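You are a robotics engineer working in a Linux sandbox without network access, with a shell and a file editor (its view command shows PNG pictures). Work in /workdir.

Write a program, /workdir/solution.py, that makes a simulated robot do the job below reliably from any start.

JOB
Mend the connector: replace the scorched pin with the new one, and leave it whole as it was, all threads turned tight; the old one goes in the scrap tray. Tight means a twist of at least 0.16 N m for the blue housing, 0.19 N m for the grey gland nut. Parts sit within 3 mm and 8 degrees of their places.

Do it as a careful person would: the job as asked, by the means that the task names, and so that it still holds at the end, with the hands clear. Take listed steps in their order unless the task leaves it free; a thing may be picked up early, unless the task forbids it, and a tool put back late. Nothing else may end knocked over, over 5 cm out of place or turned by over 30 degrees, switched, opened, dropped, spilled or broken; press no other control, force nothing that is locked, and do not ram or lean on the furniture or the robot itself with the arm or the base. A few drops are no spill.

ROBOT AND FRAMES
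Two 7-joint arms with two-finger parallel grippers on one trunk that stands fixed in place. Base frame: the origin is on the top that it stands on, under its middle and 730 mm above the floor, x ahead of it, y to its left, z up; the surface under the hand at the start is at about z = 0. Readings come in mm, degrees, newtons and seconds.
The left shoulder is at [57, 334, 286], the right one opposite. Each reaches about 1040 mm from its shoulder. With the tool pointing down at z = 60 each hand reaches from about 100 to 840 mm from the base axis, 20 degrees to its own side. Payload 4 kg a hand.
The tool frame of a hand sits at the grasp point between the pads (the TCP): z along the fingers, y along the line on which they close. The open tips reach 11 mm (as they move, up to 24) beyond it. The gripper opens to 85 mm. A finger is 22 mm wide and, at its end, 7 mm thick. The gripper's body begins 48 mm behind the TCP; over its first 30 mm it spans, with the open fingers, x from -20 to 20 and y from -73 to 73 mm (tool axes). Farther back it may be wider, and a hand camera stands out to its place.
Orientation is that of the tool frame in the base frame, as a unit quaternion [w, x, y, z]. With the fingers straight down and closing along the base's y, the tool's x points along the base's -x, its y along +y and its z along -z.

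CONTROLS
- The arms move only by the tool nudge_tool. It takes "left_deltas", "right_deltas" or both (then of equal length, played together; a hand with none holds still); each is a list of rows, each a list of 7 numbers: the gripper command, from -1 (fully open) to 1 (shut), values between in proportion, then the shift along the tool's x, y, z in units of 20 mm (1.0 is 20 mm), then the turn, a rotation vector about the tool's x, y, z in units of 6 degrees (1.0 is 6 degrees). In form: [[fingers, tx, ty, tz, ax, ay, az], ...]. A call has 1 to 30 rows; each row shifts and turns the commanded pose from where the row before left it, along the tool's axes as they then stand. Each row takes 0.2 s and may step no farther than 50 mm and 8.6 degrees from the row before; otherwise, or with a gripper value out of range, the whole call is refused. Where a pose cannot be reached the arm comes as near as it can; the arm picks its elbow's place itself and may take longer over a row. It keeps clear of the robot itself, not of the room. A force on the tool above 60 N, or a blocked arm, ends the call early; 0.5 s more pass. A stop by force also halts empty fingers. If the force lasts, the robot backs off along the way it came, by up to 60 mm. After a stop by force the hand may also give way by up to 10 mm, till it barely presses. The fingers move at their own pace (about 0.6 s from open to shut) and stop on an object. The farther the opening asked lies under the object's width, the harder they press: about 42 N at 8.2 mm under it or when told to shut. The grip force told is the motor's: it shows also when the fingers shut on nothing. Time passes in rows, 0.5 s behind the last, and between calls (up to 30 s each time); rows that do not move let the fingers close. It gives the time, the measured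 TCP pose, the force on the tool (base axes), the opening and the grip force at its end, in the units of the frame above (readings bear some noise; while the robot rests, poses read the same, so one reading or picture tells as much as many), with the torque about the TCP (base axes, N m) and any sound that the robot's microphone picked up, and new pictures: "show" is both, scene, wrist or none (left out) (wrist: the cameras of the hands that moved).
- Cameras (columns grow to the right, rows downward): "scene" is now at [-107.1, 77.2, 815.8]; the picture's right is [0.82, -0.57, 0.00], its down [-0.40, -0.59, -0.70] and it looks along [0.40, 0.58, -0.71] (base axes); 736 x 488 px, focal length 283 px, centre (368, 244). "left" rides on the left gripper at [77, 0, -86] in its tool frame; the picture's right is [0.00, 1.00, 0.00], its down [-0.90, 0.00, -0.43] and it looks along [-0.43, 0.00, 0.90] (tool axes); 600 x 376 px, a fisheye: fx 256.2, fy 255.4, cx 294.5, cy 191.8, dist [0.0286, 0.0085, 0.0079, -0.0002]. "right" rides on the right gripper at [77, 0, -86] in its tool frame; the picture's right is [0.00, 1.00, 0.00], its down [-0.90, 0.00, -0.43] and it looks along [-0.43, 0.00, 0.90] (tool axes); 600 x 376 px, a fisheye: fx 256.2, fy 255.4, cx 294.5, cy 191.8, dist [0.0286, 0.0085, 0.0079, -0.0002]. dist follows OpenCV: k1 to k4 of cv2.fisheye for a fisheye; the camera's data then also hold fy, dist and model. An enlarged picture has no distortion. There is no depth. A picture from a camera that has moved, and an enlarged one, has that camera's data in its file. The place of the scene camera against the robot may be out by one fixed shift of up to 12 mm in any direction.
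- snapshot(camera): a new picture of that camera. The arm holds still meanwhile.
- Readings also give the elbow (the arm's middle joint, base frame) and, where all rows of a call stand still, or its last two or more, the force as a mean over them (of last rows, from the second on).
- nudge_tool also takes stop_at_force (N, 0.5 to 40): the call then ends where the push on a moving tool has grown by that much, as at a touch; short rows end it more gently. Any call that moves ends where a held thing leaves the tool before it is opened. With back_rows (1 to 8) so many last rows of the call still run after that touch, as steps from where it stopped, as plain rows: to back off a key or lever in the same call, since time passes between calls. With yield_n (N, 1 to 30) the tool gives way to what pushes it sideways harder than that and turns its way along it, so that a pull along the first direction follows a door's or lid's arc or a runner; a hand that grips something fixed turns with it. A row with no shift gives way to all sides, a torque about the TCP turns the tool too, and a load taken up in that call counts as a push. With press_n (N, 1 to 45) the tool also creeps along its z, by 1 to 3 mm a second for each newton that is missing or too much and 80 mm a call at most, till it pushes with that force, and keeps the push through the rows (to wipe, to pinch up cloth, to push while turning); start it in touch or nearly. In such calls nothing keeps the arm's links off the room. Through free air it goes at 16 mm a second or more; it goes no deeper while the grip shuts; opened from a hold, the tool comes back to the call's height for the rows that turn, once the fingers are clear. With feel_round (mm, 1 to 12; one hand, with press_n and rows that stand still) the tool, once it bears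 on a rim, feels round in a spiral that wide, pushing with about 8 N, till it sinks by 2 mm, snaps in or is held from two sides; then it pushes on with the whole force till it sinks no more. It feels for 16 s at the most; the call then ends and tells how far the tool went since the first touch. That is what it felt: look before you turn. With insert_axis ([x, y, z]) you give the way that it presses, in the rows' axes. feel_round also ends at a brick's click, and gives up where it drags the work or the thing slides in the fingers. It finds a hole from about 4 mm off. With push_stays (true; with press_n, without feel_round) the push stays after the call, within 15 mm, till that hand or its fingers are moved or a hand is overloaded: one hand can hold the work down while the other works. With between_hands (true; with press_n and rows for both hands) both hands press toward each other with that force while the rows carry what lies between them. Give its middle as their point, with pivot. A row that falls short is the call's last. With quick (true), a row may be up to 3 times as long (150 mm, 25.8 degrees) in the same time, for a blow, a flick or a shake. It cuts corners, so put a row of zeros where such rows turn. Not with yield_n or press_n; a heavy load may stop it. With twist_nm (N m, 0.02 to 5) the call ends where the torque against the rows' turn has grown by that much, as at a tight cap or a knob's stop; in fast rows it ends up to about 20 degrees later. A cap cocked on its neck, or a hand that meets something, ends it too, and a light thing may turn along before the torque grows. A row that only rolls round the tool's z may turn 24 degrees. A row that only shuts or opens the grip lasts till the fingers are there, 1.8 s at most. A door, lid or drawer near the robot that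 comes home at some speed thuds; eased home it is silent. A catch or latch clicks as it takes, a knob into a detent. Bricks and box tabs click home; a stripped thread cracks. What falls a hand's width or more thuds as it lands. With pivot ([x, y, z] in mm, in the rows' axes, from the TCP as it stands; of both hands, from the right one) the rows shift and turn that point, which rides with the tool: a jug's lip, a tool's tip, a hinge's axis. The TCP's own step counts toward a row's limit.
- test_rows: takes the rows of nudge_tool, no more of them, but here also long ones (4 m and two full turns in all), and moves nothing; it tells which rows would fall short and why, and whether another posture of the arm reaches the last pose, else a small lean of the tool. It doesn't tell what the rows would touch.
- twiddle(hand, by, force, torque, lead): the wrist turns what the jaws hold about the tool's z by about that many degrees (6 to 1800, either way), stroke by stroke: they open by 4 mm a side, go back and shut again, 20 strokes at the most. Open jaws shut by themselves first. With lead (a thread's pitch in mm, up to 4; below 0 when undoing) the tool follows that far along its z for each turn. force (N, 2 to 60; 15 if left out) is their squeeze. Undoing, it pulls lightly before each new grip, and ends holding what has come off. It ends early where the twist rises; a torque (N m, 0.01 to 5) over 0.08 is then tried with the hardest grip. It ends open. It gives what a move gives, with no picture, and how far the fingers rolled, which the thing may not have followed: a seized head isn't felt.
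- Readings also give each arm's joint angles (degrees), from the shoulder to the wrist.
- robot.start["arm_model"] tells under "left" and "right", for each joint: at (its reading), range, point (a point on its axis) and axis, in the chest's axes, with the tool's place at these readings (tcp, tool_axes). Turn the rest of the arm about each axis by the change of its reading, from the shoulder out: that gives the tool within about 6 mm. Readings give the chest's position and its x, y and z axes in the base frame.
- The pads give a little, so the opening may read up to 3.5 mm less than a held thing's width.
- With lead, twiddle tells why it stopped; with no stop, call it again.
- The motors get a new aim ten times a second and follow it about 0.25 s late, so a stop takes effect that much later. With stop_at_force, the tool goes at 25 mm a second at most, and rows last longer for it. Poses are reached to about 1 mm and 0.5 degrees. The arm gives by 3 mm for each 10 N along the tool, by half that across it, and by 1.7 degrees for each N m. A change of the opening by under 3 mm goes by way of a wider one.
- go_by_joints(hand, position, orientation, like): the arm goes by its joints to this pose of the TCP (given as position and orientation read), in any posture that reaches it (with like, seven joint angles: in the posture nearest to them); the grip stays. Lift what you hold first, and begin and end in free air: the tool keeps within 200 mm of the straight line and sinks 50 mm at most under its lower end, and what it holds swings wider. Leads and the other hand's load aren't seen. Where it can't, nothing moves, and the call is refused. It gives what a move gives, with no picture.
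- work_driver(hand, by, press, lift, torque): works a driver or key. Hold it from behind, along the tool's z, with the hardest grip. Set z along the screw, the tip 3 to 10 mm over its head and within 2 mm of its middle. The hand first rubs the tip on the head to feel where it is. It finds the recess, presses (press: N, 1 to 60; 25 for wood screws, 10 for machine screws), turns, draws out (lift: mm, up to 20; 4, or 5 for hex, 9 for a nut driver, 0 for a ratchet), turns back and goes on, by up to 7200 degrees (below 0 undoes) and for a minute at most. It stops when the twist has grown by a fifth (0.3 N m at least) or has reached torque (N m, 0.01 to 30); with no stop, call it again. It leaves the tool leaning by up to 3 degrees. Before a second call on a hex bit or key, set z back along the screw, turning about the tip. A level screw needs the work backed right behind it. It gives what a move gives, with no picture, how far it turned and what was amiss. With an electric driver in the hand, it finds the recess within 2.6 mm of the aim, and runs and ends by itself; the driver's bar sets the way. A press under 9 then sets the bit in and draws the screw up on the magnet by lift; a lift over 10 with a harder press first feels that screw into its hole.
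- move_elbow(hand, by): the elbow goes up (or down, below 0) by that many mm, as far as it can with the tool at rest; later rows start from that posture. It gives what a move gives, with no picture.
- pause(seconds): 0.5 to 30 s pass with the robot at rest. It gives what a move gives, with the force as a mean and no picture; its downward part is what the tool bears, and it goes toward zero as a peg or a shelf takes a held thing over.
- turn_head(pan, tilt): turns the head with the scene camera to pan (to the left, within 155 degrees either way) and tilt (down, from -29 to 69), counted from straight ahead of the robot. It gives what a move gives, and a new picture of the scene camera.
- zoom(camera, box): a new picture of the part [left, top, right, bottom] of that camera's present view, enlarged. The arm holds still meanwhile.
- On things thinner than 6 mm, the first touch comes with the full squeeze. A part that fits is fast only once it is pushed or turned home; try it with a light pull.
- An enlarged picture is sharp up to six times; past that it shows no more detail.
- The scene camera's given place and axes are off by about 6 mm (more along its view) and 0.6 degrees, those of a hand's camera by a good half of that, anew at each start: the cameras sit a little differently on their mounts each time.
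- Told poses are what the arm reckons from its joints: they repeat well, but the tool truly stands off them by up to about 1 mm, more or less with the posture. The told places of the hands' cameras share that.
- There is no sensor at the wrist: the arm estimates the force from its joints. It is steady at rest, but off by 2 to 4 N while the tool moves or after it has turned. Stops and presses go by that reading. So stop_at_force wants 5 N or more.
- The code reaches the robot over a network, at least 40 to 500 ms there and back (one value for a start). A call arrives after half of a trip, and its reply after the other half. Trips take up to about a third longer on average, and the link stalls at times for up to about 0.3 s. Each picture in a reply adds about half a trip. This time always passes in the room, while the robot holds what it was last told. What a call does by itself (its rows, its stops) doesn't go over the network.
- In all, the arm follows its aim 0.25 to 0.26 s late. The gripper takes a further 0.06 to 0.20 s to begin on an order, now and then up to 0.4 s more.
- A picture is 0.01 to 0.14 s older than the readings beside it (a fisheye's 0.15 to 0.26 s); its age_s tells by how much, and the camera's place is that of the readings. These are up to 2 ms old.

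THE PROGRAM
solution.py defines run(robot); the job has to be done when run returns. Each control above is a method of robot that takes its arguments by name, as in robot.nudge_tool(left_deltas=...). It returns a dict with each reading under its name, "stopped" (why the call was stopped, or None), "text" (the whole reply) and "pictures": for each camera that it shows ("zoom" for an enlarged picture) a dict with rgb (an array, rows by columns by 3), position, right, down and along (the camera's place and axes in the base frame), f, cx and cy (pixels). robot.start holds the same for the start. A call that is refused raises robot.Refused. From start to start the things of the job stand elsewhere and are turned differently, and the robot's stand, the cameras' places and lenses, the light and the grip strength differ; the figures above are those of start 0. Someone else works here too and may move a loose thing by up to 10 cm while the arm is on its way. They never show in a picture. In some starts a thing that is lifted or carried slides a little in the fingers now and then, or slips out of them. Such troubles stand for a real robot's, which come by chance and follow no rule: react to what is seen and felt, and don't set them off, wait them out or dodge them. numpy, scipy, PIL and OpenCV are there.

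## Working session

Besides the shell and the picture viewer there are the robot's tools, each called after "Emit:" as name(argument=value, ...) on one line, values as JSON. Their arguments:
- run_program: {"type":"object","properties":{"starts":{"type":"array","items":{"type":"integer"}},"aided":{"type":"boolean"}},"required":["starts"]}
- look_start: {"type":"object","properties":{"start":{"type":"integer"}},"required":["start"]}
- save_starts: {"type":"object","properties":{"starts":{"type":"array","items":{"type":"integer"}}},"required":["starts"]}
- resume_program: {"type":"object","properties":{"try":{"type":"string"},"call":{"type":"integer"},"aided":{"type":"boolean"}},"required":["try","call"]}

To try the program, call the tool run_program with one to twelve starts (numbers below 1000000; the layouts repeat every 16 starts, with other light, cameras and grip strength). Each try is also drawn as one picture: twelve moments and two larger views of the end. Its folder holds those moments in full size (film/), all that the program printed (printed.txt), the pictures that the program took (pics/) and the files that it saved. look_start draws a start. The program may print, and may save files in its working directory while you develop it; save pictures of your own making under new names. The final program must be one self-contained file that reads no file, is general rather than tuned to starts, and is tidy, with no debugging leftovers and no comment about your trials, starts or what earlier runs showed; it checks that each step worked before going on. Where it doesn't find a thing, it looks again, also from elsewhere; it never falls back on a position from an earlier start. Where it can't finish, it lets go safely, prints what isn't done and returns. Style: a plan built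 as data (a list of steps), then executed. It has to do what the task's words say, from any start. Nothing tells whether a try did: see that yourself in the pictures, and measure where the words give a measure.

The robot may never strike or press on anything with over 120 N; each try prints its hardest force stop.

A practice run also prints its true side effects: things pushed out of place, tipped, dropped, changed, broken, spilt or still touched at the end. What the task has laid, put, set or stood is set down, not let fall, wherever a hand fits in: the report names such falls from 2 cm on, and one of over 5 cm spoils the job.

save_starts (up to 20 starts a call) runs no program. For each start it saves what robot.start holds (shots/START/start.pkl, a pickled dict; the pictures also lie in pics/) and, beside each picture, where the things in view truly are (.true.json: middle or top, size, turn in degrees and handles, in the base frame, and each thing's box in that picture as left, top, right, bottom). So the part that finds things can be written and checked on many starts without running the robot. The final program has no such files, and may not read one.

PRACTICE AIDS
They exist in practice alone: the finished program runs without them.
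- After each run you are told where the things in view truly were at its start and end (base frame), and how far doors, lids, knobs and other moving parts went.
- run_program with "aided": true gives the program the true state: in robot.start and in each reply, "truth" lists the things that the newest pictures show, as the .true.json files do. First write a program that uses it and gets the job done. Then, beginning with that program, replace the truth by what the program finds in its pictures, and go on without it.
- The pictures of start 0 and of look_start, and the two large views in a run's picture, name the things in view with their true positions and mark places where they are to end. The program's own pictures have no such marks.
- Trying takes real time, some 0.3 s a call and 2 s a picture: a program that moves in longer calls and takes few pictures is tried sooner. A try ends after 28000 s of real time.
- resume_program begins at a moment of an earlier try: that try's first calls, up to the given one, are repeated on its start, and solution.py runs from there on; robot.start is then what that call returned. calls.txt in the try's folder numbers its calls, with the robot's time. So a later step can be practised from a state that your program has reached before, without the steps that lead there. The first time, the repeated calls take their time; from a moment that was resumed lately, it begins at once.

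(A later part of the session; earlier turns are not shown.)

View /workdir/tmp/k53.png

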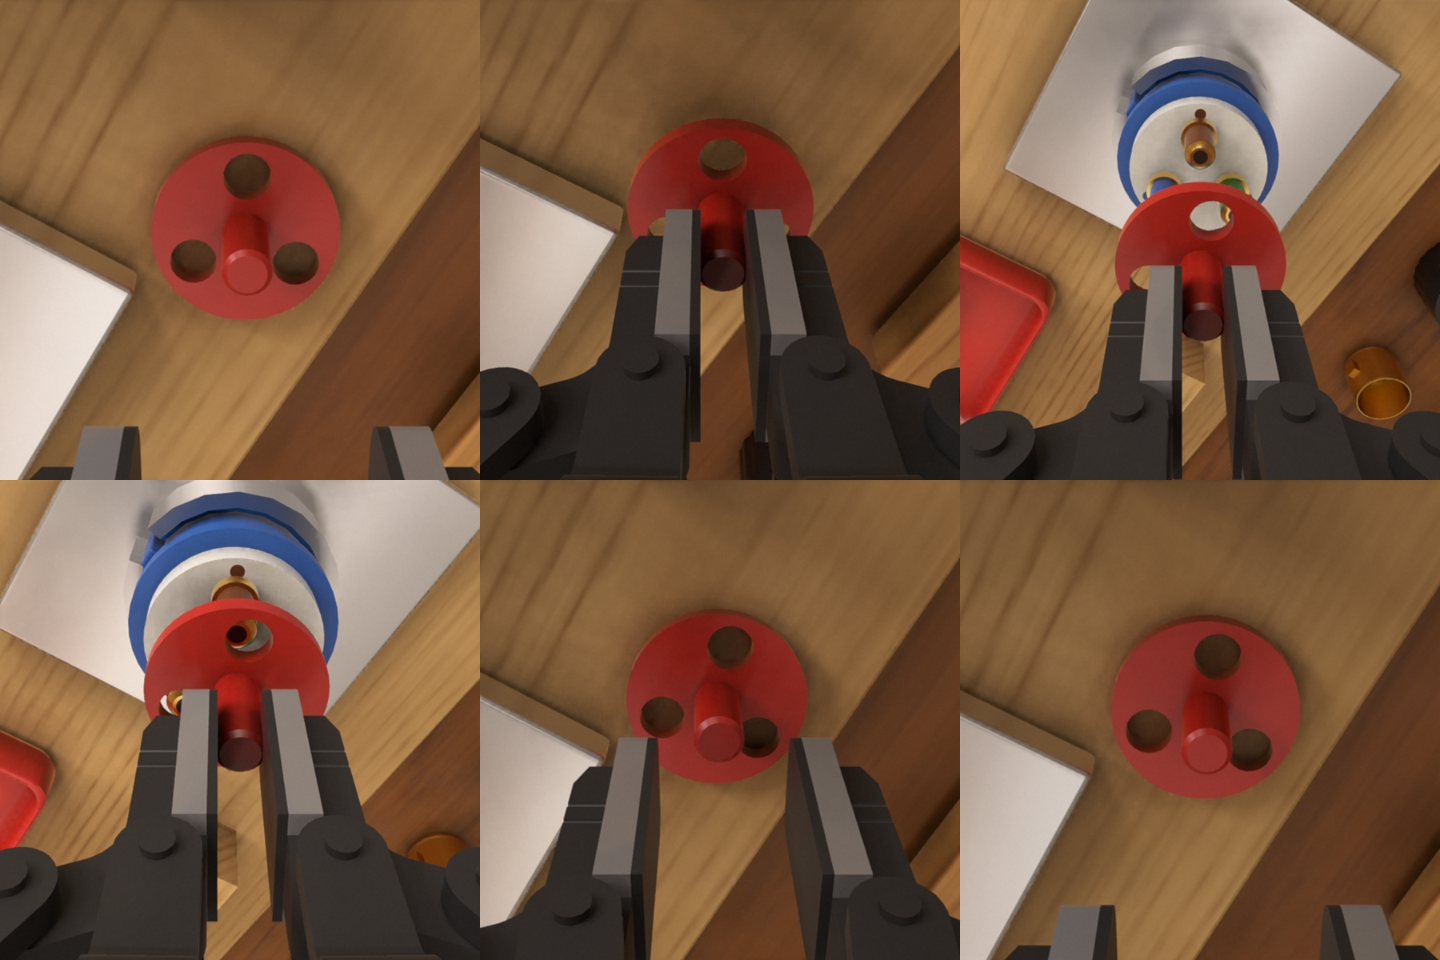

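```bash
cd /workdir && awk '/STEP put back the housing/{f=1} f' runs/040_start49/log.txt | cut -c1-330
```

```text
STEP put back the housing
#193 move<fly_over<hover<grasp<take t=340 p=[398.2, 548.8, 160.8] yaw=-134 pit=-0.1 f=[0.0, 1.0, -1.0] w=62.4 j=[-21, 23, 15, -5] 
#194 move<fly_over<hover<grasp<take t=342 p=[512.8, 637.7, 159.9] yaw=-134 pit=-0.2 f=[1.0, -0.0, -1.0] w=62.4 j=[-25, 39, 15, -4] 
#195 fingers<hover<grasp<take<install t=343 p=[512.8, 637.7, 159.8] yaw=-134 pit=-0.2 f=[-1.0, -0.0, -1.0] w=72.4 j=[-25, 39, 15, -4] 
#196 look<remeasure<hover<grasp<take<install zoom 
      fit HOUSING x4 q=0.95 at=[513.7, 636.8, 9.2] yaw=-130.0 lean=0.0 hand=[1.1, 3.0, 150.7]
#197 move<grasp<take<install t=345 p=[512.8, 637.7, 159.9] yaw=-134 pit=-0.2 f=[-1.0, -1.0, -1.0] w=72.4 j=[-25, 39, 15, -4] 
#198 feel<lower<grasp<take<install t=349 p=[512.6, 637.8, 60.3] yaw=-134 pit=-0.2 f=[0.0, 0.0, 1.0] w=72.4 j=[-26, 47, 13, -2] 
#199 settle<grasp<take<install t=350 p=[513.8, 636.4, 60.2] yaw=-134 pit=-0.2 f=[2.0, 0.0, 1.0] w=72.4 j=[-26, 47, 13, -2] 
#200 fingers<close_on<grasp<take<install t=352 p=[514.0, 636.4, 60.3] yaw=-134 pit=-0.2 f=[2.0, 0.0, 0.0] w=54.0 j=[-26, 47, 13, -2] 
#201 feel<take<install t=353 p=[513.9, 636.7, 76.2] yaw=-134 pit=-0.2 f=[-0.0, 0.0, -0.0] w=54.0 j=[-26, 46, 13, -2] 
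#202 look<check_hold<take<install zoom 
      fit HOUSING x1 q=0.91 at=[514.1, 637.1, 25.5] yaw=-130.0 lean=0.4 hand=[0.8, 0.8, 50.5]
#203 move<fly_over<put<install t=356 p=[513.6, 636.8, 213.9] yaw=-134 pit=-0.2 f=[-1.0, -0.0, -0.0] w=54.0 j=[-25, 36, 15, -5] 
#204 move<fly_over<put<install t=359 p=[397.8, 547.8, 213.9] yaw=-134 pit=-0.1 f=[-1.0, 2.0, -0.0] w=54.0 j=[-20, 18, 16, -7] 
#205 look<check_hold<put<install zoom 
      fit HOUSING x1 q=0.92 at=[397.7, 548.6, 163.1] yaw=-130.0 lean=0.0 hand=[1.1, 0.8, 50.6]
      fit BASE x1 q=0.76 at=[398.6, 548.8, 9.7] yaw=73.5 lean=0.0 hand=[2.6, 2.2, 204.0]
#206 move<put<install t=360 p=[396.8, 548.7, 213.4] yaw=-134 pit=-0.2 f=[-1.0, 2.0, -0.0] w=54.0 j=[-20, 18, 16, -7] 
#207 feel<put<install t=363 p=[396.8, 548.0, 181.1] yaw=-134 pit=-0.2 f=[1.0, 0.0, -0.0] w=54.0 j=[-21, 21, 15, -6] 
#208 settle<put<install t=364 p=[397.6, 548.7, 181.5] yaw=-134 pit=-0.2 f=[0.0, -2.0, -0.0] w=54.0 j=[-21, 21, 15, -6] 
#209 feel<put<install t=367 p=[397.7, 548.7, 126.2] yaw=-134 pit=-0.2 f=[0.0, 0.0, -0.0] w=54.0 j=[-22, 26, 14, -4] 
#210 feel<put<install t=369 p=[398.6, 547.9, 122.3] yaw=-134 pit=-0.1 f=[2.0, -1.0, 0.0] w=54.0 j=[-22, 26, 14, -4] stopped in row 5 (left hand): the force on the tool changed by as much as was asked
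#211 look<check_hold<put<install zoom 
      fit HOUSING x1 q=0.85 at=[398.8, 548.8, 72.0] yaw=-130.1 lean=0.0 hand=[1.2, 0.9, 50.7]
#212 fingers<let_go<put<install t=370 p=[397.8, 548.7, 122.3] yaw=-134 pit=-0.1 f=[-1.0, 1.0, -0.0] w=72.0 j=[-23, 26, 14, -3] 
#213 move<let_go<put<install t=373 p=[397.1, 548.6, 185.7] yaw=-134 pit=-0.1 f=[-1.0, 1.0, -0.0] w=72.0 j=[-21, 20, 15, -5] 
#214 look<remeasure<put<install zoom 
      fit HOUSING x12 q=0.95 at=[398.8, 548.9, 71.1] yaw=73.5 lean=0.0 hand=[1.9, 1.7, 114.4]
STEP screw the housing tight
#215 move<fly_over<hover<surround<tighten_housing t=375 p=[397.4, 549.0, 189.0] yaw=-134 pit=-0.1 f=[0.0, 0.0, -0.0] w=72.0 j=[-21, 20, 15, -6] 
#216 move<fly_over<hover<surround<tighten_housing t=380 p=[398.3, 548.3, 189.4] yaw=-4 pit=-0.1 f=[-2.0, 0.0, 2.0] w=72.0 j=[0, 24, 47, -121] 
#217 look<remeasure<hover<surround<tighten_housin zoom 
      fit HOUSING x12 q=0.87 at=[398.5, 548.8, 71.2] yaw=73.5 lean=0.0 hand=[0.2, 0.5, 118.3]
#218 fingers<surround<tighten_housing t=382 p=[398.3, 548.4, 189.5] yaw=-4 pit=-0.2 f=[-2.0, 0.0, 3.0] w=72.0 j=[0, 24, 47, -120] 
#219 move<surround<tighten_housing t=383 p=[398.3, 548.4, 189.5] yaw=-4 pit=-0.2 f=[-2.0, 0.0, 3.0] w=72.0 j=[0, 24, 47, -120] 
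#220 feel<lower<surround<tighten_housing t=386 p=[398.1, 548.5, 123.1] yaw=-4 pit=-0.1 f=[0.0, -0.0, -2.0] w=71.6 j=[-3, 30, 42, -114] 
#221 fingers<tighten_housing t=388 p=[398.1, 548.3, 123.6] yaw=-4 pit=-0.2 f=[1.0, -0.0, -2.0] w=54.4 j=[-3, 30, 42, -114] 
#222 twist<tighten_housing t=392 p=[398.9, 549.3, 122.9] yaw=-83 pit=-0.1 f=[1.0, 1.0, -1.0] w=54.4 j=[-17, 27, 21, -49] stopped in row 12 (left hand): the torque grew by the amount asked
#223 fingers<wind<tighten_housing t=394 p=[398.8, 549.2, 122.8] yaw=-83 pit=-0.2 f=[0.0, 1.0, -0.0] w=72.4 j=[-17, 27, 21, -49] 
#224 move<wind<tighten_housing t=397 p=[398.8, 548.8, 122.8] yaw=-4 pit=-0.3 f=[-0.0, -0.0, 1.0] w=72.4 j=[-2, 31, 43, -114] 
#225 twiddle<twist_tight<tighten_housing t=403 p=[398.8, 548.5, 123.2] yaw=-44 pit=-0.3 f=[-1.0, 1.0, -1.0] w=66.8 j=[-10, 28, 32, -81] fingers rolled: 40.0 | strokes: 1
#226 twiddle<twist_tight<tighten_housing t=408 p=[399.0, 548.6, 123.0] yaw=-84 pit=-0.2 f=[0.0, 1.0, -0.0] w=66.8 j=[-17, 27, 21, -48] fingers rolled: 40.0 | strokes: 1
#227 twiddle<twist_tight<tighten_housing t=414 p=[399.2, 548.6, 122.8] yaw=-124 pit=-0.1 f=[2.0, 1.0, -1.0] w=68.0 j=[-24, 26, 11, -15] fingers rolled: 40.0 | strokes: 1
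#228 twiddle<twist_tight<tighten_housing t=420 p=[399.3, 548.6, 122.7] yaw=-164 pit=0.0 f=[2.0, 1.0, -1.0] w=66.8 j=[-32, 26, 0, 17] fingers rolled: 40.0 | strokes: 1
#229 twiddle<twist_tight<tighten_housing t=425 p=[399.3, 548.5, 122.4] yaw=-204 pit=0.0 f=[1.0, 1.0, -1.0] w=68.0 j=[-40, 27, -10, 50] fingers rolled: 40.0 | strokes: 1
#230 twiddle<twist_tight<tighten_housing t=431 p=[399.2, 548.5, 122.3] yaw=-244 pit=0.1 f=[1.0, 2.0, -1.0] w=68.0 j=[-47, 28, -20, 83] fingers rolled: 40.0 | strokes: 1
#231 fingers<twist_tight<tighten_housing t=432 p=[399.2, 548.4, 122.2] yaw=-244 pit=0.1 f=[1.0, 2.0, -0.0] w=72.0 j=[-47, 28, -20, 83] 
#232 move<fly_over<hover<twist_tight<tighten_hous t=434 p=[398.5, 548.6, 183.3] yaw=-244 pit=-0.1 f=[1.0, 1.0, -1.0] w=72.0 j=[-50, 22, -23, 86] 
#233 look<remeasure<hover<twist_tight<tighten_hou zoom 
      fit HOUSING x12 q=0.97 at=[398.7, 548.3, 68.8] yaw=73.5 lean=0.8 hand=[1.9, 0.5, 114.6]
PRINT screw the housing tight: the twist does not rise
#234 feel<recover t=436 p=[398.3, 548.6, 188.5] yaw=-244 pit=-0.1 f=[-0.0, 0.0, 0.0] w=72.0 j=[-50, 22, -23, 86] 
#235 move<fly_over<hover<surround<tighten_housing t=443 p=[398.4, 548.4, 189.0] yaw=-31 pit=-0.4 f=[-1.0, 0.0, 1.0] w=72.0 j=[-12, 21, 27, -103] 
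#236 move<fly_over<hover<surround<tighten_housing t=444 p=[398.5, 549.2, 186.3] yaw=-4 pit=-0.2 f=[-2.0, -1.0, 2.0] w=72.0 j=[-9, 22, 32, -127] 
#237 look<remeasure<hover<surround<tighten_housin zoom 
      fit HOUSING x12 q=0.93 at=[397.3, 549.5, 68.1] yaw=73.5 lean=1.2 hand=[1.6, 0.5, 118.2]
#238 fingers<surround<tighten_housing t=447 p=[398.5, 549.2, 186.2] yaw=-4 pit=-0.2 f=[-2.0, -1.0, 2.0] w=72.0 j=[-9, 22, 32, -127] 
#239 move<surround<tighten_housing t=447 p=[398.5, 549.2, 186.2] yaw=-4 pit=-0.2 f=[-2.0, -1.0, 2.0] w=72.0 j=[-9, 22, 32, -127] 
#240 feel<lower<surround<tighten_housing t=451 p=[398.6, 548.0, 120.3] yaw=-4 pit=-0.2 f=[-1.0, -0.0, -0.0] w=72.0 j=[-11, 28, 29, -123] 
#241 settle<surround<tighten_housing t=452 p=[398.6, 549.8, 120.6] yaw=-4 pit=-0.2 f=[0.0, 0.0, -2.0] w=72.0 j=[-12, 28, 29, -122] 
#242 twiddle<twist_tight<tighten_housing t=458 p=[398.6, 548.6, 120.9] yaw=-44 pit=-0.2 f=[1.0, 1.0, -0.0] w=68.0 j=[-16, 27, 23, -87] fingers rolled: 40.0 | strokes: 1
#243 twiddle<twist_tight<tighten_housing t=463 p=[398.2, 548.2, 120.7] yaw=-84 pit=-0.6 f=[2.0, 2.0, -1.0] w=66.8 j=[-22, 27, 15, -51] fingers rolled: 40.0 | strokes: 1
#244 twiddle<twist_tight<tighten_housing t=469 p=[399.1, 548.4, 120.7] yaw=-124 pit=-0.4 f=[2.0, 1.0, -2.0] w=67.6 j=[-28, 26, 7, -17] fingers rolled: 40.0 | strokes: 1
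#245 twiddle<twist_tight<tighten_housing t=475 p=[398.4, 548.1, 120.6] yaw=-164 pit=-0.1 f=[3.0, 1.0, -3.0] w=66.8 j=[-34, 27, -2, 16] fingers rolled: 40.0 | strokes: 1
#246 twiddle<twist_tight<tighten_housing t=481 p=[399.1, 548.3, 120.4] yaw=-204 pit=0.1 f=[2.0, 2.0, -2.0] w=66.4 j=[-42, 27, -12, 49] fingers rolled: 40.0 | strokes: 1
#247 twiddle<twist_tight<tighten_housing t=486 p=[399.1, 548.7, 120.3] yaw=-244 pit=0.7 f=[2.0, 2.0, -1.0] w=67.6 j=[-50, 29, -23, 82] fingers rolled: 40.0 | strokes: 1
#248 fingers<twist_tight<tighten_housing t=488 p=[399.0, 548.7, 120.3] yaw=-244 pit=0.7 f=[2.0, 2.0, -1.0] w=72.4 j=[-50, 29, -23, 82] 
#249 move<fly_over<hover<twist_tight<tighten_hous t=489 p=[398.5, 548.3, 184.5] yaw=-244 pit=0.7 f=[3.0, 1.0, -2.0] w=72.4 j=[-52, 23, -26, 85] 
#250 look<remeasure<hover<twist_tight<tighten_hou zoom 
      fit HOUSING x12 q=0.98 at=[398.3, 549.4, 66.8] yaw=73.5 lean=0.0 hand=[-1.2, 0.2, 117.8]
PRINT screw the housing tight: the twist does not rise
#251 feel<recover t=492 p=[399.2, 548.8, 189.2] yaw=-244 pit=0.7 f=[0.0, 2.0, 1.0] w=72.4 j=[-53, 22, -26, 85] 
#252 move<fly_over<hover<surround<tighten_housing t=498 p=[398.8, 548.7, 185.2] yaw=-25 pit=0.0 f=[0.0, -1.0, 1.0] w=72.4 j=[-13, 21, 26, -110] 
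#253 move<fly_over<hover<surround<tighten_housing t=500 p=[399.1, 548.3, 186.0] yaw=-4 pit=0.1 f=[0.0, 1.0, 1.0] w=72.4 j=[-10, 22, 30, -129] 
#254 look<remeasure<hover<surround<tighten_housin zoom 
      fit HOUSING x12 q=0.89 at=[397.6, 549.3, 66.1] yaw=73.5 lean=0.8 hand=[1.2, 0.7, 119.7]
#255 fingers<surround<tighten_housing t=502 p=[399.1, 548.3, 185.9] yaw=-4 pit=0.1 f=[-0.0, 0.0, 2.0] w=72.4 j=[-10, 22, 30, -129] 
#256 move<surround<tighten_housing t=503 p=[399.1, 548.3, 185.9] yaw=-4 pit=0.1 f=[-0.0, 0.0, 2.0] w=72.4 j=[-10, 22, 30, -129] 
#257 feel<lower<surround<tighten_housing t=507 p=[398.9, 548.8, 118.0] yaw=-4 pit=0.2 f=[-0.0, -1.0, -1.0] w=72.4 j=[-13, 28, 27, -124] 
#258 twiddle<twist_tight<tighten_housing t=512 p=[398.9, 548.5, 118.1] yaw=-45 pit=0.2 f=[1.0, 0.0, -1.0] w=66.4 j=[-17, 27, 21, -88] fingers rolled: 40.0 | strokes: 1
#259 twiddle<twist_tight<tighten_housing t=518 p=[399.1, 548.6, 117.9] yaw=-84 pit=0.2 f=[1.0, -0.0, -0.0] w=66.4 j=[-22, 27, 13, -53] fingers rolled: 40.0 | strokes: 1
#260 twiddle<twist_tight<tighten_housing t=524 p=[399.2, 548.6, 117.7] yaw=-125 pit=0.2 f=[0.0, -1.0, -2.0] w=67.2 j=[-28, 27, 5, -19] fingers rolled: 40.0 | strokes: 1
#261 twiddle<twist_tight<tighten_housing t=537 p=[399.0, 548.8, 117.6] yaw=-162 pit=0.2 f=[1.0, 1.0, -1.0] w=66.4 j=[-36, 27, -4, 12] fingers rolled: 21.0 | strokes: 2 | stopped: the twist at the wrist rose to the torque asked for
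#262 fingers<twist_tight<tighten_housing t=538 p=[399.0, 548.8, 117.5] yaw=-162 pit=0.2 f=[1.0, 1.0, -1.0] w=72.4 j=[-36, 27, -4, 12] 
#263 move<fly_over<hover<twist_tight<tighten_hous t=540 p=[399.0, 548.2, 184.0] yaw=-162 pit=0.3 f=[3.0, 2.0, -2.0] w=72.4 j=[-36, 20, -4, 12] 
#264 look<remeasure<hover<twist_tight<tighten_hou zoom 
      fit HOUSING x12 q=0.95 at=[398.3, 549.1, 65.2] yaw=73.5 lean=0.0 hand=[-0.1, 0.4, 118.9]
STEP screw the gland nut tight
#265 move<fly_over<hover<surround<tighten_nut t=547 p=[399.5, 548.6, 183.8] yaw=-4 pit=-0.1 f=[-1.0, -1.0, -1.0] w=72.4 j=[-9, 22, 31, -128] 
#266 look<remeasure<hover<surround<tighten_nut zoom 
      fit HOUSING x12 q=0.84 at=[398.4, 549.3, 65.1] yaw=73.5 lean=0.0 hand=[1.3, 0.7, 118.6]
#267 fingers<surround<tighten_nut t=549 p=[399.5, 548.6, 183.8] yaw=-4 pit=-0.1 f=[-1.0, -1.0, -1.0] w=52.4 j=[-9, 22, 31, -128] 
#268 move<surround<tighten_nut t=550 p=[399.5, 548.6, 183.8] yaw=-4 pit=-0.1 f=[-1.0, -1.0, -2.0] w=52.4 j=[-9, 22, 31, -128] 
#269 feel<lower<surround<tighten_nut t=552 p=[399.3, 548.4, 158.8] yaw=-4 pit=0.0 f=[0.0, 0.0, 1.0] w=52.4 j=[-10, 24, 31, -126] 
#270 settle<surround<tighten_nut t=553 p=[398.5, 549.3, 158.5] yaw=-4 pit=-0.1 f=[1.0, 0.0, 1.0] w=52.4 j=[-10, 24, 31, -126] 
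#271 twiddle<twist_tight<tighten_nut t=565 p=[398.2, 548.9, 158.5] yaw=-14 pit=-0.0 f=[1.0, 0.0, 1.0] w=52.0 j=[-11, 24, 28, -117] fingers rolled: 2.0 | strokes: 2 | stopped: the twist at the wrist rose to the torque asked for
#272 fingers<twist_tight<tighten_nut t=566 p=[398.3, 548.9, 158.6] yaw=-14 pit=-0.0 f=[1.0, -0.0, 1.0] w=72.0 j=[-11, 24, 28, -117] 
#273 move<fly_over<hover<twist_tight<tighten_nut t=567 p=[398.1, 549.0, 183.8] yaw=-14 pit=-0.0 f=[-0.0, 0.0, 0.0] w=72.0 j=[-10, 22, 30, -119] 
#274 look<remeasure<hover<twist_tight<tighten_nut zoom 
      fit HOUSING x12 q=0.85 at=[398.7, 549.7, 65.8] yaw=73.5 lean=0.0 hand=[-0.7, 1.0, 118.0]
STEP stand clear
#275 move<stand_clear t=571 p=[398.2, 548.7, 289.6] yaw=-14 pit=0.0 f=[1.0, 1.0, 2.0] w=72.0 j=[-8, 15, 32, -124] 
PRINT The connector is mended and the scorched pin lies in the scrap tray.
END
```

```bash
cd /workdir && awk '/STEP put back the housing/{f=1} f' runs/040_start45/log.txt | cut -c1-300
```

```text
STEP put back the housing
#190 move<fly_over<hover<grasp<take t=326 p=[397.6, 548.7, 161.5] yaw=-132 pit=-0.1 f=[-0.0, 1.0, -0.0] w=62.4 j=[-21, 22, 15, -6] 
#191 move<fly_over<hover<grasp<take t=328 p=[514.5, 644.8, 161.7] yaw=-133 pit=-0.3 f=[-1.0, -0.0, -1.0] w=62.4 j=[-26, 40, 14, -4] 
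#192 fingers<hover<grasp<take<install t=330 p=[514.5, 644.8, 161.6] yaw=-133 pit=-0.3 f=[-1.0, 0.0, -1.0] w=72.4 j=[-26, 40, 14, -4] 
#193 look<remeasure<hover<grasp<take<install zoom 
      fit HOUSING x4 q=0.95 at=[513.7, 645.4, 9.9] yaw=-130.0 lean=0.2 hand=[0.4, -0.2, 151.2]
#194 move<grasp<take<install t=331 p=[514.5, 644.8, 161.6] yaw=-133 pit=-0.3 f=[-1.0, 0.0, -1.0] w=72.4 j=[-26, 40, 14, -4] 
#195 feel<lower<grasp<take<install t=335 p=[514.3, 644.9, 61.2] yaw=-133 pit=-0.3 f=[1.0, 1.0, 0.0] w=72.4 j=[-27, 47, 13, -3] 
#196 fingers<close_on<grasp<take<install t=337 p=[514.2, 644.8, 61.2] yaw=-133 pit=-0.3 f=[1.0, 1.0, 0.0] w=53.7 j=[-27, 47, 13, -3] 
#197 feel<take<install t=338 p=[514.4, 645.0, 76.8] yaw=-133 pit=-0.3 f=[-0.0, -2.0, -2.0] w=53.7 j=[-27, 46, 13, -3] 
#198 look<check_hold<take<install zoom 
      fit HOUSING x1 q=0.86 at=[514.1, 645.2, 25.5] yaw=-130.0 lean=0.0 hand=[0.0, 0.4, 51.0]
#199 move<fly_over<put<install t=341 p=[514.3, 644.9, 215.2] yaw=-133 pit=-0.3 f=[0.0, -0.0, -1.0] w=53.7 j=[-26, 37, 15, -5] 
#200 move<fly_over<put<install t=344 p=[398.7, 547.6, 214.9] yaw=-133 pit=-0.3 f=[-0.0, -0.0, -1.0] w=53.7 j=[-21, 18, 15, -8] 
#201 look<check_hold<put<install zoom 
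      fit HOUSING x1 q=0.89 at=[398.3, 547.8, 163.6] yaw=-130.0 lean=0.0 hand=[0.1, 0.3, 50.9]
      fit BASE x1 q=0.82 at=[397.6, 548.3, 10.0] yaw=74.6 lean=0.0 hand=[0.7, -0.8, 204.5]
#202 move<put<install t=345 p=[398.7, 547.7, 214.8] yaw=-133 pit=-0.3 f=[-1.0, -1.0, -2.0] w=53.7 j=[-21, 18, 15, -8] 
#203 feel<put<install t=348 p=[398.3, 548.3, 181.9] yaw=-133 pit=-0.3 f=[-0.0, -0.0, 0.0] w=53.7 j=[-21, 21, 15, -7] 
#204 settle<put<install t=349 p=[398.3, 548.3, 182.0] yaw=-133 pit=-0.3 f=[1.0, 0.0, -1.0] w=53.7 j=[-21, 21, 15, -7] 
#205 settle<put<install t=350 p=[397.2, 548.6, 182.3] yaw=-133 pit=-0.3 f=[0.0, 0.0, 0.0] w=53.7 j=[-21, 21, 15, -7] 
#206 feel<put<install t=353 p=[397.1, 548.2, 127.1] yaw=-133 pit=-0.3 f=[1.0, -1.0, -1.0] w=53.7 j=[-23, 26, 13, -5] 
#207 settle<put<install t=354 p=[397.3, 548.6, 127.2] yaw=-133 pit=-0.3 f=[1.0, 0.0, -2.0] w=53.7 j=[-23, 26, 14, -5] 
#208 feel<put<install t=356 p=[398.2, 548.2, 124.0] yaw=-133 pit=-0.2 f=[1.0, -0.0, 1.0] w=53.7 j=[-22, 26, 14, -5] stopped in row 5 (left hand): the force on the tool changed by as much as was asked
#209 look<check_hold<put<install zoom 
      fit HOUSING x1 q=0.86 at=[397.7, 548.4, 72.4] yaw=-130.1 lean=0.0 hand=[0.2, 0.4, 51.1]
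#210 fingers<let_go<put<install t=357 p=[397.4, 548.8, 124.1] yaw=-133 pit=-0.2 f=[1.0, 0.0, 0.0] w=72.9 j=[-22, 26, 14, -5] 
#211 move<let_go<put<install t=359 p=[397.0, 548.7, 186.8] yaw=-133 pit=-0.2 f=[-1.0, -0.0, 0.0] w=72.9 j=[-21, 20, 15, -7] 
#212 look<remeasure<put<install zoom 
      fit HOUSING x12 q=0.94 at=[397.8, 548.4, 72.5] yaw=74.6 lean=0.0 hand=[1.0, 1.6, 114.1]
STEP screw the housing tight
#213 move<fly_over<hover<surround<tighten_housing t=362 p=[397.3, 549.3, 190.7] yaw=-133 pit=-0.2 f=[-0.0, 0.0, -0.0] w=72.9 j=[-21, 20, 15, -7] 
#214 move<fly_over<hover<surround<tighten_housing t=367 p=[398.9, 547.7, 190.8] yaw=-3 pit=0.0 f=[-2.0, -2.0, 2.0] w=72.9 j=[1, 24, 46, -123] 
#215 look<remeasure<hover<surround<tighten_housin zoom 
      fit HOUSING x12 q=0.85 at=[397.6, 548.3, 72.6] yaw=74.6 lean=0.7 hand=[1.1, -0.2, 118.2]
#216 fingers<surround<tighten_housing t=368 p=[398.9, 547.7, 190.8] yaw=-3 pit=0.0 f=[-2.0, -2.0, 2.0] w=72.9 j=[1, 24, 46, -123] 
#217 move<surround<tighten_housing t=369 p=[398.9, 547.7, 190.8] yaw=-3 pit=0.0 f=[-2.0, -2.0, 2.0] w=72.9 j=[1, 24, 46, -123] 
#218 feel<lower<surround<tighten_housing t=373 p=[398.9, 547.7, 124.8] yaw=-3 pit=0.1 f=[1.0, 0.0, 0.0] w=72.9 j=[-2, 30, 42, -117] 
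#219 settle<surround<tighten_housing t=374 p=[398.4, 549.1, 124.5] yaw=-3 pit=0.0 f=[-1.0, 0.0, 0.0] w=72.9 j=[-3, 30, 42, -117] 
#220 settle<surround<tighten_housing t=374 p=[398.1, 548.2, 124.8] yaw=-3 pit=0.0 f=[1.0, 0.0, 0.0] w=72.9 j=[-3, 30, 42, -117] 
#221 fingers<tighten_housing t=376 p=[398.1, 547.9, 125.0] yaw=-3 pit=0.0 f=[0.0, 1.0, -0.0] w=54.3 j=[-3, 30, 42, -117] 
#222 twist<tighten_housing t=385 p=[398.2, 548.4, 123.3] yaw=-176 pit=-0.0 f=[1.0, -1.0, -2.0] w=54.3 j=[-36, 26, -3, 26] stopped in row 26 (left hand): the torque grew by the amount asked
#223 fingers<wind<tighten_housing t=386 p=[398.2, 548.4, 123.2] yaw=-176 pit=-0.0 f=[1.0, 0.0, -3.0] w=72.4 j=[-36, 26, -3, 26] 
#224 move<wind<tighten_housing t=392 p=[398.3, 548.4, 123.4] yaw=-3 pit=-0.1 f=[-0.0, 0.0, -1.0] w=72.4 j=[-2, 31, 44, -115] 
#225 twiddle<twist_tight<tighten_housing t=397 p=[398.2, 548.1, 123.1] yaw=-43 pit=-0.1 f=[1.0, 0.0, -0.0] w=66.4 j=[-9, 28, 33, -82] fingers rolled: 40.0 | strokes: 1
#226 twiddle<twist_tight<tighten_housing t=403 p=[398.2, 548.2, 122.6] yaw=-83 pit=0.0 f=[0.0, -0.0, -2.0] w=66.4 j=[-16, 27, 22, -49] fingers rolled: 40.0 | strokes: 1
#227 twiddle<twist_tight<tighten_housing t=409 p=[398.3, 548.2, 122.3] yaw=-123 pit=-0.1 f=[2.0, -1.0, -1.0] w=66.4 j=[-24, 26, 11, -16] fingers rolled: 40.0 | strokes: 1
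#228 twiddle<twist_tight<tighten_housing t=415 p=[398.4, 548.4, 122.1] yaw=-163 pit=-0.2 f=[2.0, 2.0, -3.0] w=66.4 j=[-32, 26, 1, 16] fingers rolled: 40.0 | strokes: 1
#229 twiddle<twist_tight<tighten_housing t=420 p=[398.4, 548.4, 121.8] yaw=-203 pit=-0.1 f=[1.0, 0.0, -2.0] w=66.4 j=[-40, 27, -9, 49] fingers rolled: 40.0 | strokes: 1
#230 twiddle<twist_tight<tighten_housing t=426 p=[398.2, 548.2, 121.6] yaw=-243 pit=-0.0 f=[1.0, 0.0, -1.0] w=67.2 j=[-47, 28, -20, 82] fingers rolled: 40.0 | strokes: 1
#231 fingers<twist_tight<tighten_housing t=427 p=[398.1, 548.2, 121.6] yaw=-243 pit=-0.0 f=[1.0, -0.0, -2.0] w=72.4 j=[-47, 28, -20, 82] 
#232 move<fly_over<hover<twist_tight<tighten_hous t=429 p=[398.3, 548.0, 184.3] yaw=-243 pit=-0.1 f=[1.0, -2.0, -2.0] w=72.4 j=[-49, 22, -22, 85] 
#233 look<remeasure<hover<twist_tight<tighten_hou zoom 
      fit HOUSING x12 q=0.93 at=[397.7, 546.6, 68.5] yaw=74.6 lean=1.3 hand=[1.5, 1.7, 115.1]
#234 move<fly_over<hover<grasp<take t=431 p=[398.1, 547.8, 187.2] yaw=-243 pit=-0.1 f=[2.0, -1.0, -2.0] w=72.4 j=[-49, 22, -22, 85] 
#235 move<fly_over<hover<grasp<take t=433 p=[397.6, 548.4, 187.1] yaw=-263 pit=0.1 f=[1.0, -0.0, -1.0] w=72.4 j=[-53, 23, -27, 104] 
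#236 look<remeasure<hover<grasp<take<tighten_hous zoom 
      fit HOUSING x12 q=0.94 at=[397.7, 547.3, 68.3] yaw=74.6 lean=1.5 hand=[1.5, 0.6, 118.4]
#237 move<grasp<take<tighten_housing t=435 p=[397.6, 548.4, 187.1] yaw=-263 pit=0.1 f=[1.0, 0.0, -1.0] w=72.4 j=[-53, 23, -27, 104] 
#238 feel<lower<grasp<take<tighten_housing t=439 p=[397.9, 548.6, 121.2] yaw=-263 pit=0.1 f=[0.0, -0.0, -0.0] w=72.4 j=[-50, 29, -24, 100] 
#239 fingers<close_on<grasp<take<tighten_housing t=440 p=[398.1, 548.7, 121.4] yaw=-263 pit=0.0 f=[0.0, -0.0, -0.0] w=54.8 j=[-50, 29, -24, 100] 
#240 twist<unscrew<take<tighten_housing t=447 p=[398.6, 548.1, 123.6] yaw=-45 pit=0.0 f=[-0.0, -3.0, -2.0] w=54.8 j=[-8, 29, 35, -79] 
#241 twist<unscrew<take<tighten_housing t=449 p=[398.6, 548.3, 124.0] yaw=-3 pit=-0.0 f=[0.0, -4.0, -3.0] w=54.8 j=[0, 32, 46, -113] 
#242 fingers<wind<unscrew<take<tighten_housing t=451 p=[398.7, 548.4, 124.0] yaw=-3 pit=-0.0 f=[-2.0, -0.0, 0.0] w=72.9 j=[0, 32, 46, -113] 
#243 move<wind<unscrew<take<tighten_housing t=457 p=[398.0, 549.2, 125.3] yaw=-221 pit=-0.0 f=[-0.0, 0.0, -1.0] w=72.9 j=[-41, 26, -11, 66] 
#244 move<wind<unscrew<take<tighten_housing t=460 p=[397.9, 548.9, 122.7] yaw=-263 pit=-0.1 f=[1.0, 1.0, 0.0] w=72.9 j=[-49, 28, -23, 101] 
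#245 fingers<unscrew<take<tighten_housing t=461 p=[398.0, 549.0, 123.0] yaw=-263 pit=-0.2 f=[-0.0, 0.0, 0.0] w=54.8 j=[-49, 28, -23, 101] 
#246 twist<unscrew<take<tighten_housing t=468 p=[398.3, 548.2, 125.3] yaw=-45 pit=-0.1 f=[-2.0, -2.0, -0.0] w=54.8 j=[-7, 29, 36, -78] 
#247 twist<unscrew<take<tighten_housing t=470 p=[397.8, 548.9, 126.2] yaw=-3 pit=-0.1 f=[-2.0, -1.0, -0.0] w=54.8 j=[0, 32, 48, -112] 
#248 feel<unscrew<take<tighten_housing t=473 p=[397.5, 549.0, 134.6] yaw=-3 pit=-0.1 f=[-1.0, -0.0, -1.0] w=54.8 j=[1, 31, 48, -113] 
#249 feel<take<tighten_housing t=476 p=[397.8, 548.5, 195.6] yaw=-3 pit=-0.1 f=[1.0, -1.0, -0.0] w=54.8 j=[5, 25, 53, -119] 
#250 look<check_hold<take<tighten_housing zoom 
      fit HOUSING x1 q=0.93 at=[398.6, 549.0, 143.2] yaw=-0.1 lean=1.3 hand=[-0.7, 0.3, 51.9]
PRINT screw the housing tight: the housing has not gone home on its thread
#251 feel<take<install<tighten_housing t=477 p=[397.8, 548.5, 204.1] yaw=-3 pit=-0.2 f=[1.0, 2.0, -0.0] w=54.8 j=[5, 24, 54, -119] 
#252 look<check_hold<take<install<tighten_housing zoom 
      fit HOUSING x1 q=0.95 at=[398.6, 549.1, 151.7] yaw=-0.1 lean=1.2 hand=[-0.7, 0.3, 51.8]
#253 move<fly_over<put<install<tighten_housing t=479 p=[397.8, 548.9, 218.0] yaw=-3 pit=-0.1 f=[0.0, 1.0, 0.0] w=54.8 j=[6, 23, 54, -121] 
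#254 move<fly_over<put<install<tighten_housing t=484 p=[398.2, 548.8, 218.4] yaw=-133 pit=1.5 f=[2.0, 2.0, -2.0] w=54.8 j=[-14, 17, 23, -5] 
#255 look<check_hold<put<install<tighten_housing zoom 
      fit HOUSING x1 q=0.93 at=[398.2, 549.3, 166.7] yaw=-130.0 lean=0.0 hand=[-0.8, 0.3, 51.6]
      fit BASE x1 q=0.79 at=[397.7, 548.9, 10.0] yaw=74.6 lean=0.0 hand=[-5.9, 0.3, 208.1]
#256 move<put<install<tighten_housing t=485 p=[398.3, 548.7, 218.4] yaw=-133 pit=1.5 f=[2.0, 2.0, -2.0] w=54.8 j=[-14, 17, 23, -5] 
#257 feel<put<install<tighten_housing t=487 p=[397.4, 549.0, 184.5] yaw=-133 pit=1.5 f=[0.0, -0.0, -0.0] w=54.8 j=[-15, 20, 23, -4] 
#258 settle<put<install<tighten_housing t=488 p=[397.4, 548.9, 184.3] yaw=-133 pit=1.5 f=[-0.0, 0.0, 0.0] w=54.8 j=[-15, 20, 23, -4] 
#259 feel<put<install<tighten_housing t=492 p=[397.6, 548.8, 130.6] yaw=-133 pit=1.5 f=[1.0, -2.0, -0.0] w=54.8 j=[-17, 25, 21, -1] 
#260 settle<put<install<tighten_housing t=492 p=[397.5, 548.7, 130.3] yaw=-133 pit=1.5 f=[1.0, -2.0, -0.0] w=54.8 j=[-17, 25, 21, -1] 
#261 feel<put<install<tighten_housing t=494 p=[398.0, 548.3, 124.6] yaw=-133 pit=1.6 f=[-1.0, -0.0, 0.0] w=54.8 j=[-17, 26, 20, -1] stopped in row 5 (left hand): the force on the tool changed by as much as was asked
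#262 look<check_hold<put<install<tighten_housing zoom 
      fit HOUSING x1 q=0.89 at=[397.9, 549.0, 72.6] yaw=-130.1 lean=0.0 hand=[-0.9, 0.3, 51.6]
#263 fingers<let_go<put<install<tighten_housing t=496 p=[397.0, 548.7, 124.4] yaw=-133 pit=1.6 f=[-0.0, -0.0, -2.0] w=72.9 j=[-17, 26, 20, -1] 
#264 move<let_go<put<install<tighten_housing t=498 p=[396.1, 547.3, 187.9] yaw=-133 pit=1.5 f=[-1.0, 0.0, -3.0] w=72.9 j=[-15, 19, 22, -4] 
#265 look<remeasure<put<install<tighten_housing zoom 
      fit HOUSING x12 q=0.93 at=[397.7, 549.0, 72.5] yaw=74.6 lean=0.0 hand=[-0.6, 0.8, 114.9]
#266 move<fly_over<hover<surround<tighten_housing t=501 p=[396.1, 547.3, 190.7] yaw=-133 pit=1.6 f=[-0.0, -0.0, -1.0] w=72.9 j=[-15, 19, 23, -4] 
#267 move<fly_over<hover<surround<tighten_housing t=506 p=[399.0, 549.6, 190.4] yaw=-3 pit=-0.1 f=[-2.0, -1.0, 1.0] w=72.9 j=[5, 26, 54, -117] 
#268 look<remeasure<hover<surround<tighten_housin zoom 
      fit HOUSING x12 q=0.87 at=[397.6, 548.8, 72.4] yaw=74.6 lean=0.7 hand=[1.4, -1.6, 117.7]
#269 fingers<surround<tighten_housing t=508 p=[398.9, 549.7, 190.5] yaw=-3 pit=-0.1 f=[-2.0, -1.0, 1.0] w=72.9 j=[5, 26, 54, -117] 
#270 move<surround<tighten_housing t=509 p=[398.9, 549.7, 190.5] yaw=-3 pit=-0.1 f=[-2.0, -1.0, 1.0] w=72.9 j=[5, 26, 54, -117] 
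#271 feel<lower<surround<tighten_housing t=512 p=[398.8, 549.8, 124.1] yaw=-3 pit=-0.1 f=[0.0, 0.0, -1.0] w=72.9 j=[1, 32, 49, -111] 
#272 settle<surround<tighten_housing t=513 p=[398.3, 549.0, 125.4] yaw=-3 pit=-0.2 f=[-0.0, 1.0, -1.0] w=72.9 j=[1, 32, 49, -111] 
#273 fingers<tighten_housing t=515 p=[398.4, 548.6, 125.6] yaw=-3 pit=-0.2 f=[0.0, -1.0, 2.0] w=53.2 j=[1, 32, 49, -112] 
#274 twist<tighten_housing t=526 p=[398.3, 548.6, 123.5] yaw=-218 pit=0.1 f=[1.0, 1.0, 3.0] w=53.2 j=[-40, 27, -9, 65] 
#275 twist<tighten_housing t=527 p=[398.3, 548.6, 123.5] yaw=-220 pit=0.2 f=[-1.0, 2.0, 3.0] w=53.2 j=[-40, 27, -9, 67] 
#276 fingers<wind<tighten_housing t=528 p=[398.2, 548.8, 122.3] yaw=-220 pit=0.1 f=[-0.0, 0.0, -2.0] w=72.4 j=[-40, 27, -9, 66] 
#277 move<wind<tighten_housing t=534 p=[398.9, 549.0, 121.8] yaw=-5 pit=0.1 f=[-2.0, 0.0, 1.0] w=72.4 j=[1, 33, 49, -110] 
#278 move<wind<tighten_housing t=535 p=[398.8, 549.1, 121.8] yaw=-3 pit=0.1 f=[-1.0, 1.0, 2.0] w=72.4 j=[1, 33, 49, -111] 
#279 settle<wind<tighten_housing t=536 p=[397.8, 549.6, 122.6] yaw=-3 pit=0.1 f=[-1.0, 0.0, 0.0] w=72.4 j=[1, 33, 49, -111] 
#280 fingers<tighten_housing t=538 p=[397.5, 548.7, 122.2] yaw=-3 pit=0.2 f=[-4.0, -2.0, 1.0] w=54.3 j=[1, 33, 49, -111] 
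#281 twist<tighten_housing t=549 p=[398.9, 548.4, 120.1] yaw=-218 pit=0.4 f=[5.0, -2.0, 2.0] w=54.3 j=[-40, 27, -9, 65] 
#282 twist<tighten_housing t=550 p=[398.7, 548.3, 120.0] yaw=-220 pit=0.2 f=[4.0, -2.0, 2.0] w=54.3 j=[-40, 27, -10, 67] 
#283 fingers<wind<tighten_housing t=551 p=[398.7, 548.4, 119.9] yaw=-220 pit=0.3 f=[-1.0, 1.0, -0.0] w=72.4 j=[-40, 27, -10, 67] 
#284 move<wind<tighten_housing t=558 p=[395.9, 549.6, 119.3] yaw=-5 pit=-0.1 f=[-2.0, 0.0, 2.0] w=72.4 j=[0, 33, 49, -109] 
#285 move<wind<tighten_housing t=558 p=[398.3, 549.8, 122.0] yaw=-3 pit=-0.1 f=[-2.0, -0.0, 2.0] w=72.4 j=[1, 33, 49, -111] 
#286 settle<wind<tighten_housing t=560 p=[398.1, 548.9, 121.6] yaw=-3 pit=-0.1 f=[-2.0, -0.0, 2.0] w=72.4 j=[1, 33, 49, -111] 
#287 fingers<tighten_housing t=561 p=[398.1, 548.6, 121.6] yaw=-3 pit=-0.1 f=[-2.0, -1.0, 2.0] w=54.8 j=[1, 33, 49, -111] 
#288 twist<tighten_housing t=571 p=[398.3, 548.7, 119.4] yaw=-218 pit=0.0 f=[1.0, 1.0, 2.0] w=54.8 j=[-40, 27, -9, 65] 
#289 twist<tighten_housing t=572 p=[398.3, 548.7, 119.4] yaw=-220 pit=0.0 f=[-3.0, 1.0, 3.0] w=54.8 j=[-40, 27, -9, 66] 
#290 fingers<wind<tighten_housing t=573 p=[398.1, 548.5, 118.2] yaw=-220 pit=0.0 f=[-1.0, 1.0, -0.0] w=72.1 j=[-40, 27, -9, 66] 
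#291 move<wind<tighten_housing t=579 p=[398.3, 548.5, 119.0] yaw=-5 pit=-0.1 f=[-3.0, 0.0, 1.0] w=72.1 j=[1, 33, 49, -109] 
#292 move<wind<tighten_housing t=580 p=[398.4, 548.7, 119.2] yaw=-3 pit=-0.2 f=[-3.0, -1.0, 2.0] w=72.1 j=[1, 33, 49, -110] 
#293 twiddle<twist_tight<tighten_housing t=586 p=[398.3, 548.5, 118.8] yaw=-43 pit=-0.1 f=[-2.0, -0.0, 1.0] w=68.9 j=[-5, 30, 38, -78] fingers rolled: 40.0 | strokes: 1
#294 twiddle<twist_tight<tighten_housing t=598 p=[398.2, 548.1, 118.9] yaw=-73 pit=-0.2 f=[-2.0, 1.0, 1.0] w=68.3 j=[-11, 28, 30, -53] fingers rolled: 21.0 | strokes: 2 | stopped: the twist at the wrist rose to the torque asked for
#295 fingers<twist_tight<tighten_housing t=600 p=[398.2, 548.1, 118.8] yaw=-73 pit=-0.2 f=[-2.0, 1.0, 0.0] w=72.4 j=[-11, 28, 30, -53] 
#296 move<fly_over<hover<twist_tight<tighten_hous t=601 p=[398.3, 548.4, 184.4] yaw=-73 pit=-0.2 f=[-2.0, 1.0, -0.0] w=72.4 j=[-8, 22, 33, -58] 
#297 look<remeasure<hover<twist_tight<tighten_hou zoom 
      fit HOUSING x12 q=0.86 at=[397.2, 549.9, 66.6] yaw=74.6 lean=0.9 hand=[1.7, -0.5, 117.7]
STEP screw the gland nut tight
#298 move<fly_over<hover<surround<tighten_nut t=606 p=[398.1, 549.1, 185.6] yaw=-3 pit=-0.1 f=[-3.0, -0.0, 1.0] w=72.4 j=[3, 26, 51, -118] 
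#299 look<remeasure<hover<surround<tighten_nut zoom 
      fit HOUSING x12 q=0.85 at=[397.4, 549.1, 66.6] yaw=74.6 lean=0.6 hand=[0.8, -0.1, 118.5]
#300 fingers<surround<tighten_nut t=608 p=[398.0, 549.2, 185.6] yaw=-3 pit=-0.1 f=[-4.0, -0.0, 1.0] w=52.4 j=[3, 26, 51, -118] 
#301 move<surround<tighten_nut t=608 p=[398.0, 549.2, 185.6] yaw=-3 pit=-0.1 f=[-4.0, -0.0, 1.0] w=52.4 j=[3, 26, 51, -118] 
#302 feel<lower<surround<tighten_nut t=610 p=[397.3, 549.7, 160.3] yaw=-3 pit=-0.1 f=[0.0, 0.0, 1.0] w=52.4 j=[1, 28, 50, -116] 
#303 twiddle<twist_tight<tighten_nut t=622 p=[397.6, 549.1, 160.2] yaw=-8 pit=-0.0 f=[1.0, 1.0, 1.0] w=51.3 j=[1, 28, 48, -112] fingers rolled: 2.0 | strokes: 2 | stopped: the twist at the wrist rose to the torque asked for
#304 fingers<twist_tight<tighten_nut t=623 p=[397.6, 549.1, 160.2] yaw=-8 pit=-0.0 f=[1.0, 1.0, 1.0] w=72.1 j=[1, 28, 48, -112] 
#305 move<fly_over<hover<twist_tight<tighten_nut t=625 p=[397.8, 549.3, 185.4] yaw=-8 pit=-0.0 f=[1.0, 0.0, 0.0] w=72.1 j=[2, 26, 50, -114] 
#306 look<remeasure<hover<twist_tight<tighten_nut zoom 
      fit HOUSING x12 q=0.85 at=[397.2, 549.2, 66.5] yaw=74.6 lean=0.6 hand=[0.4, -0.1, 118.6]
STEP stand clear
#307 move<stand_clear t=628 p=[397.5, 548.9, 289.4] yaw=-8 pit=-0.0 f=[1.0, 0.0, 1.0] w=72.1 j=[6, 18, 54, -121] 
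PRINT The connector is mended and the scorched pin lies in the scrap tray.
END
```

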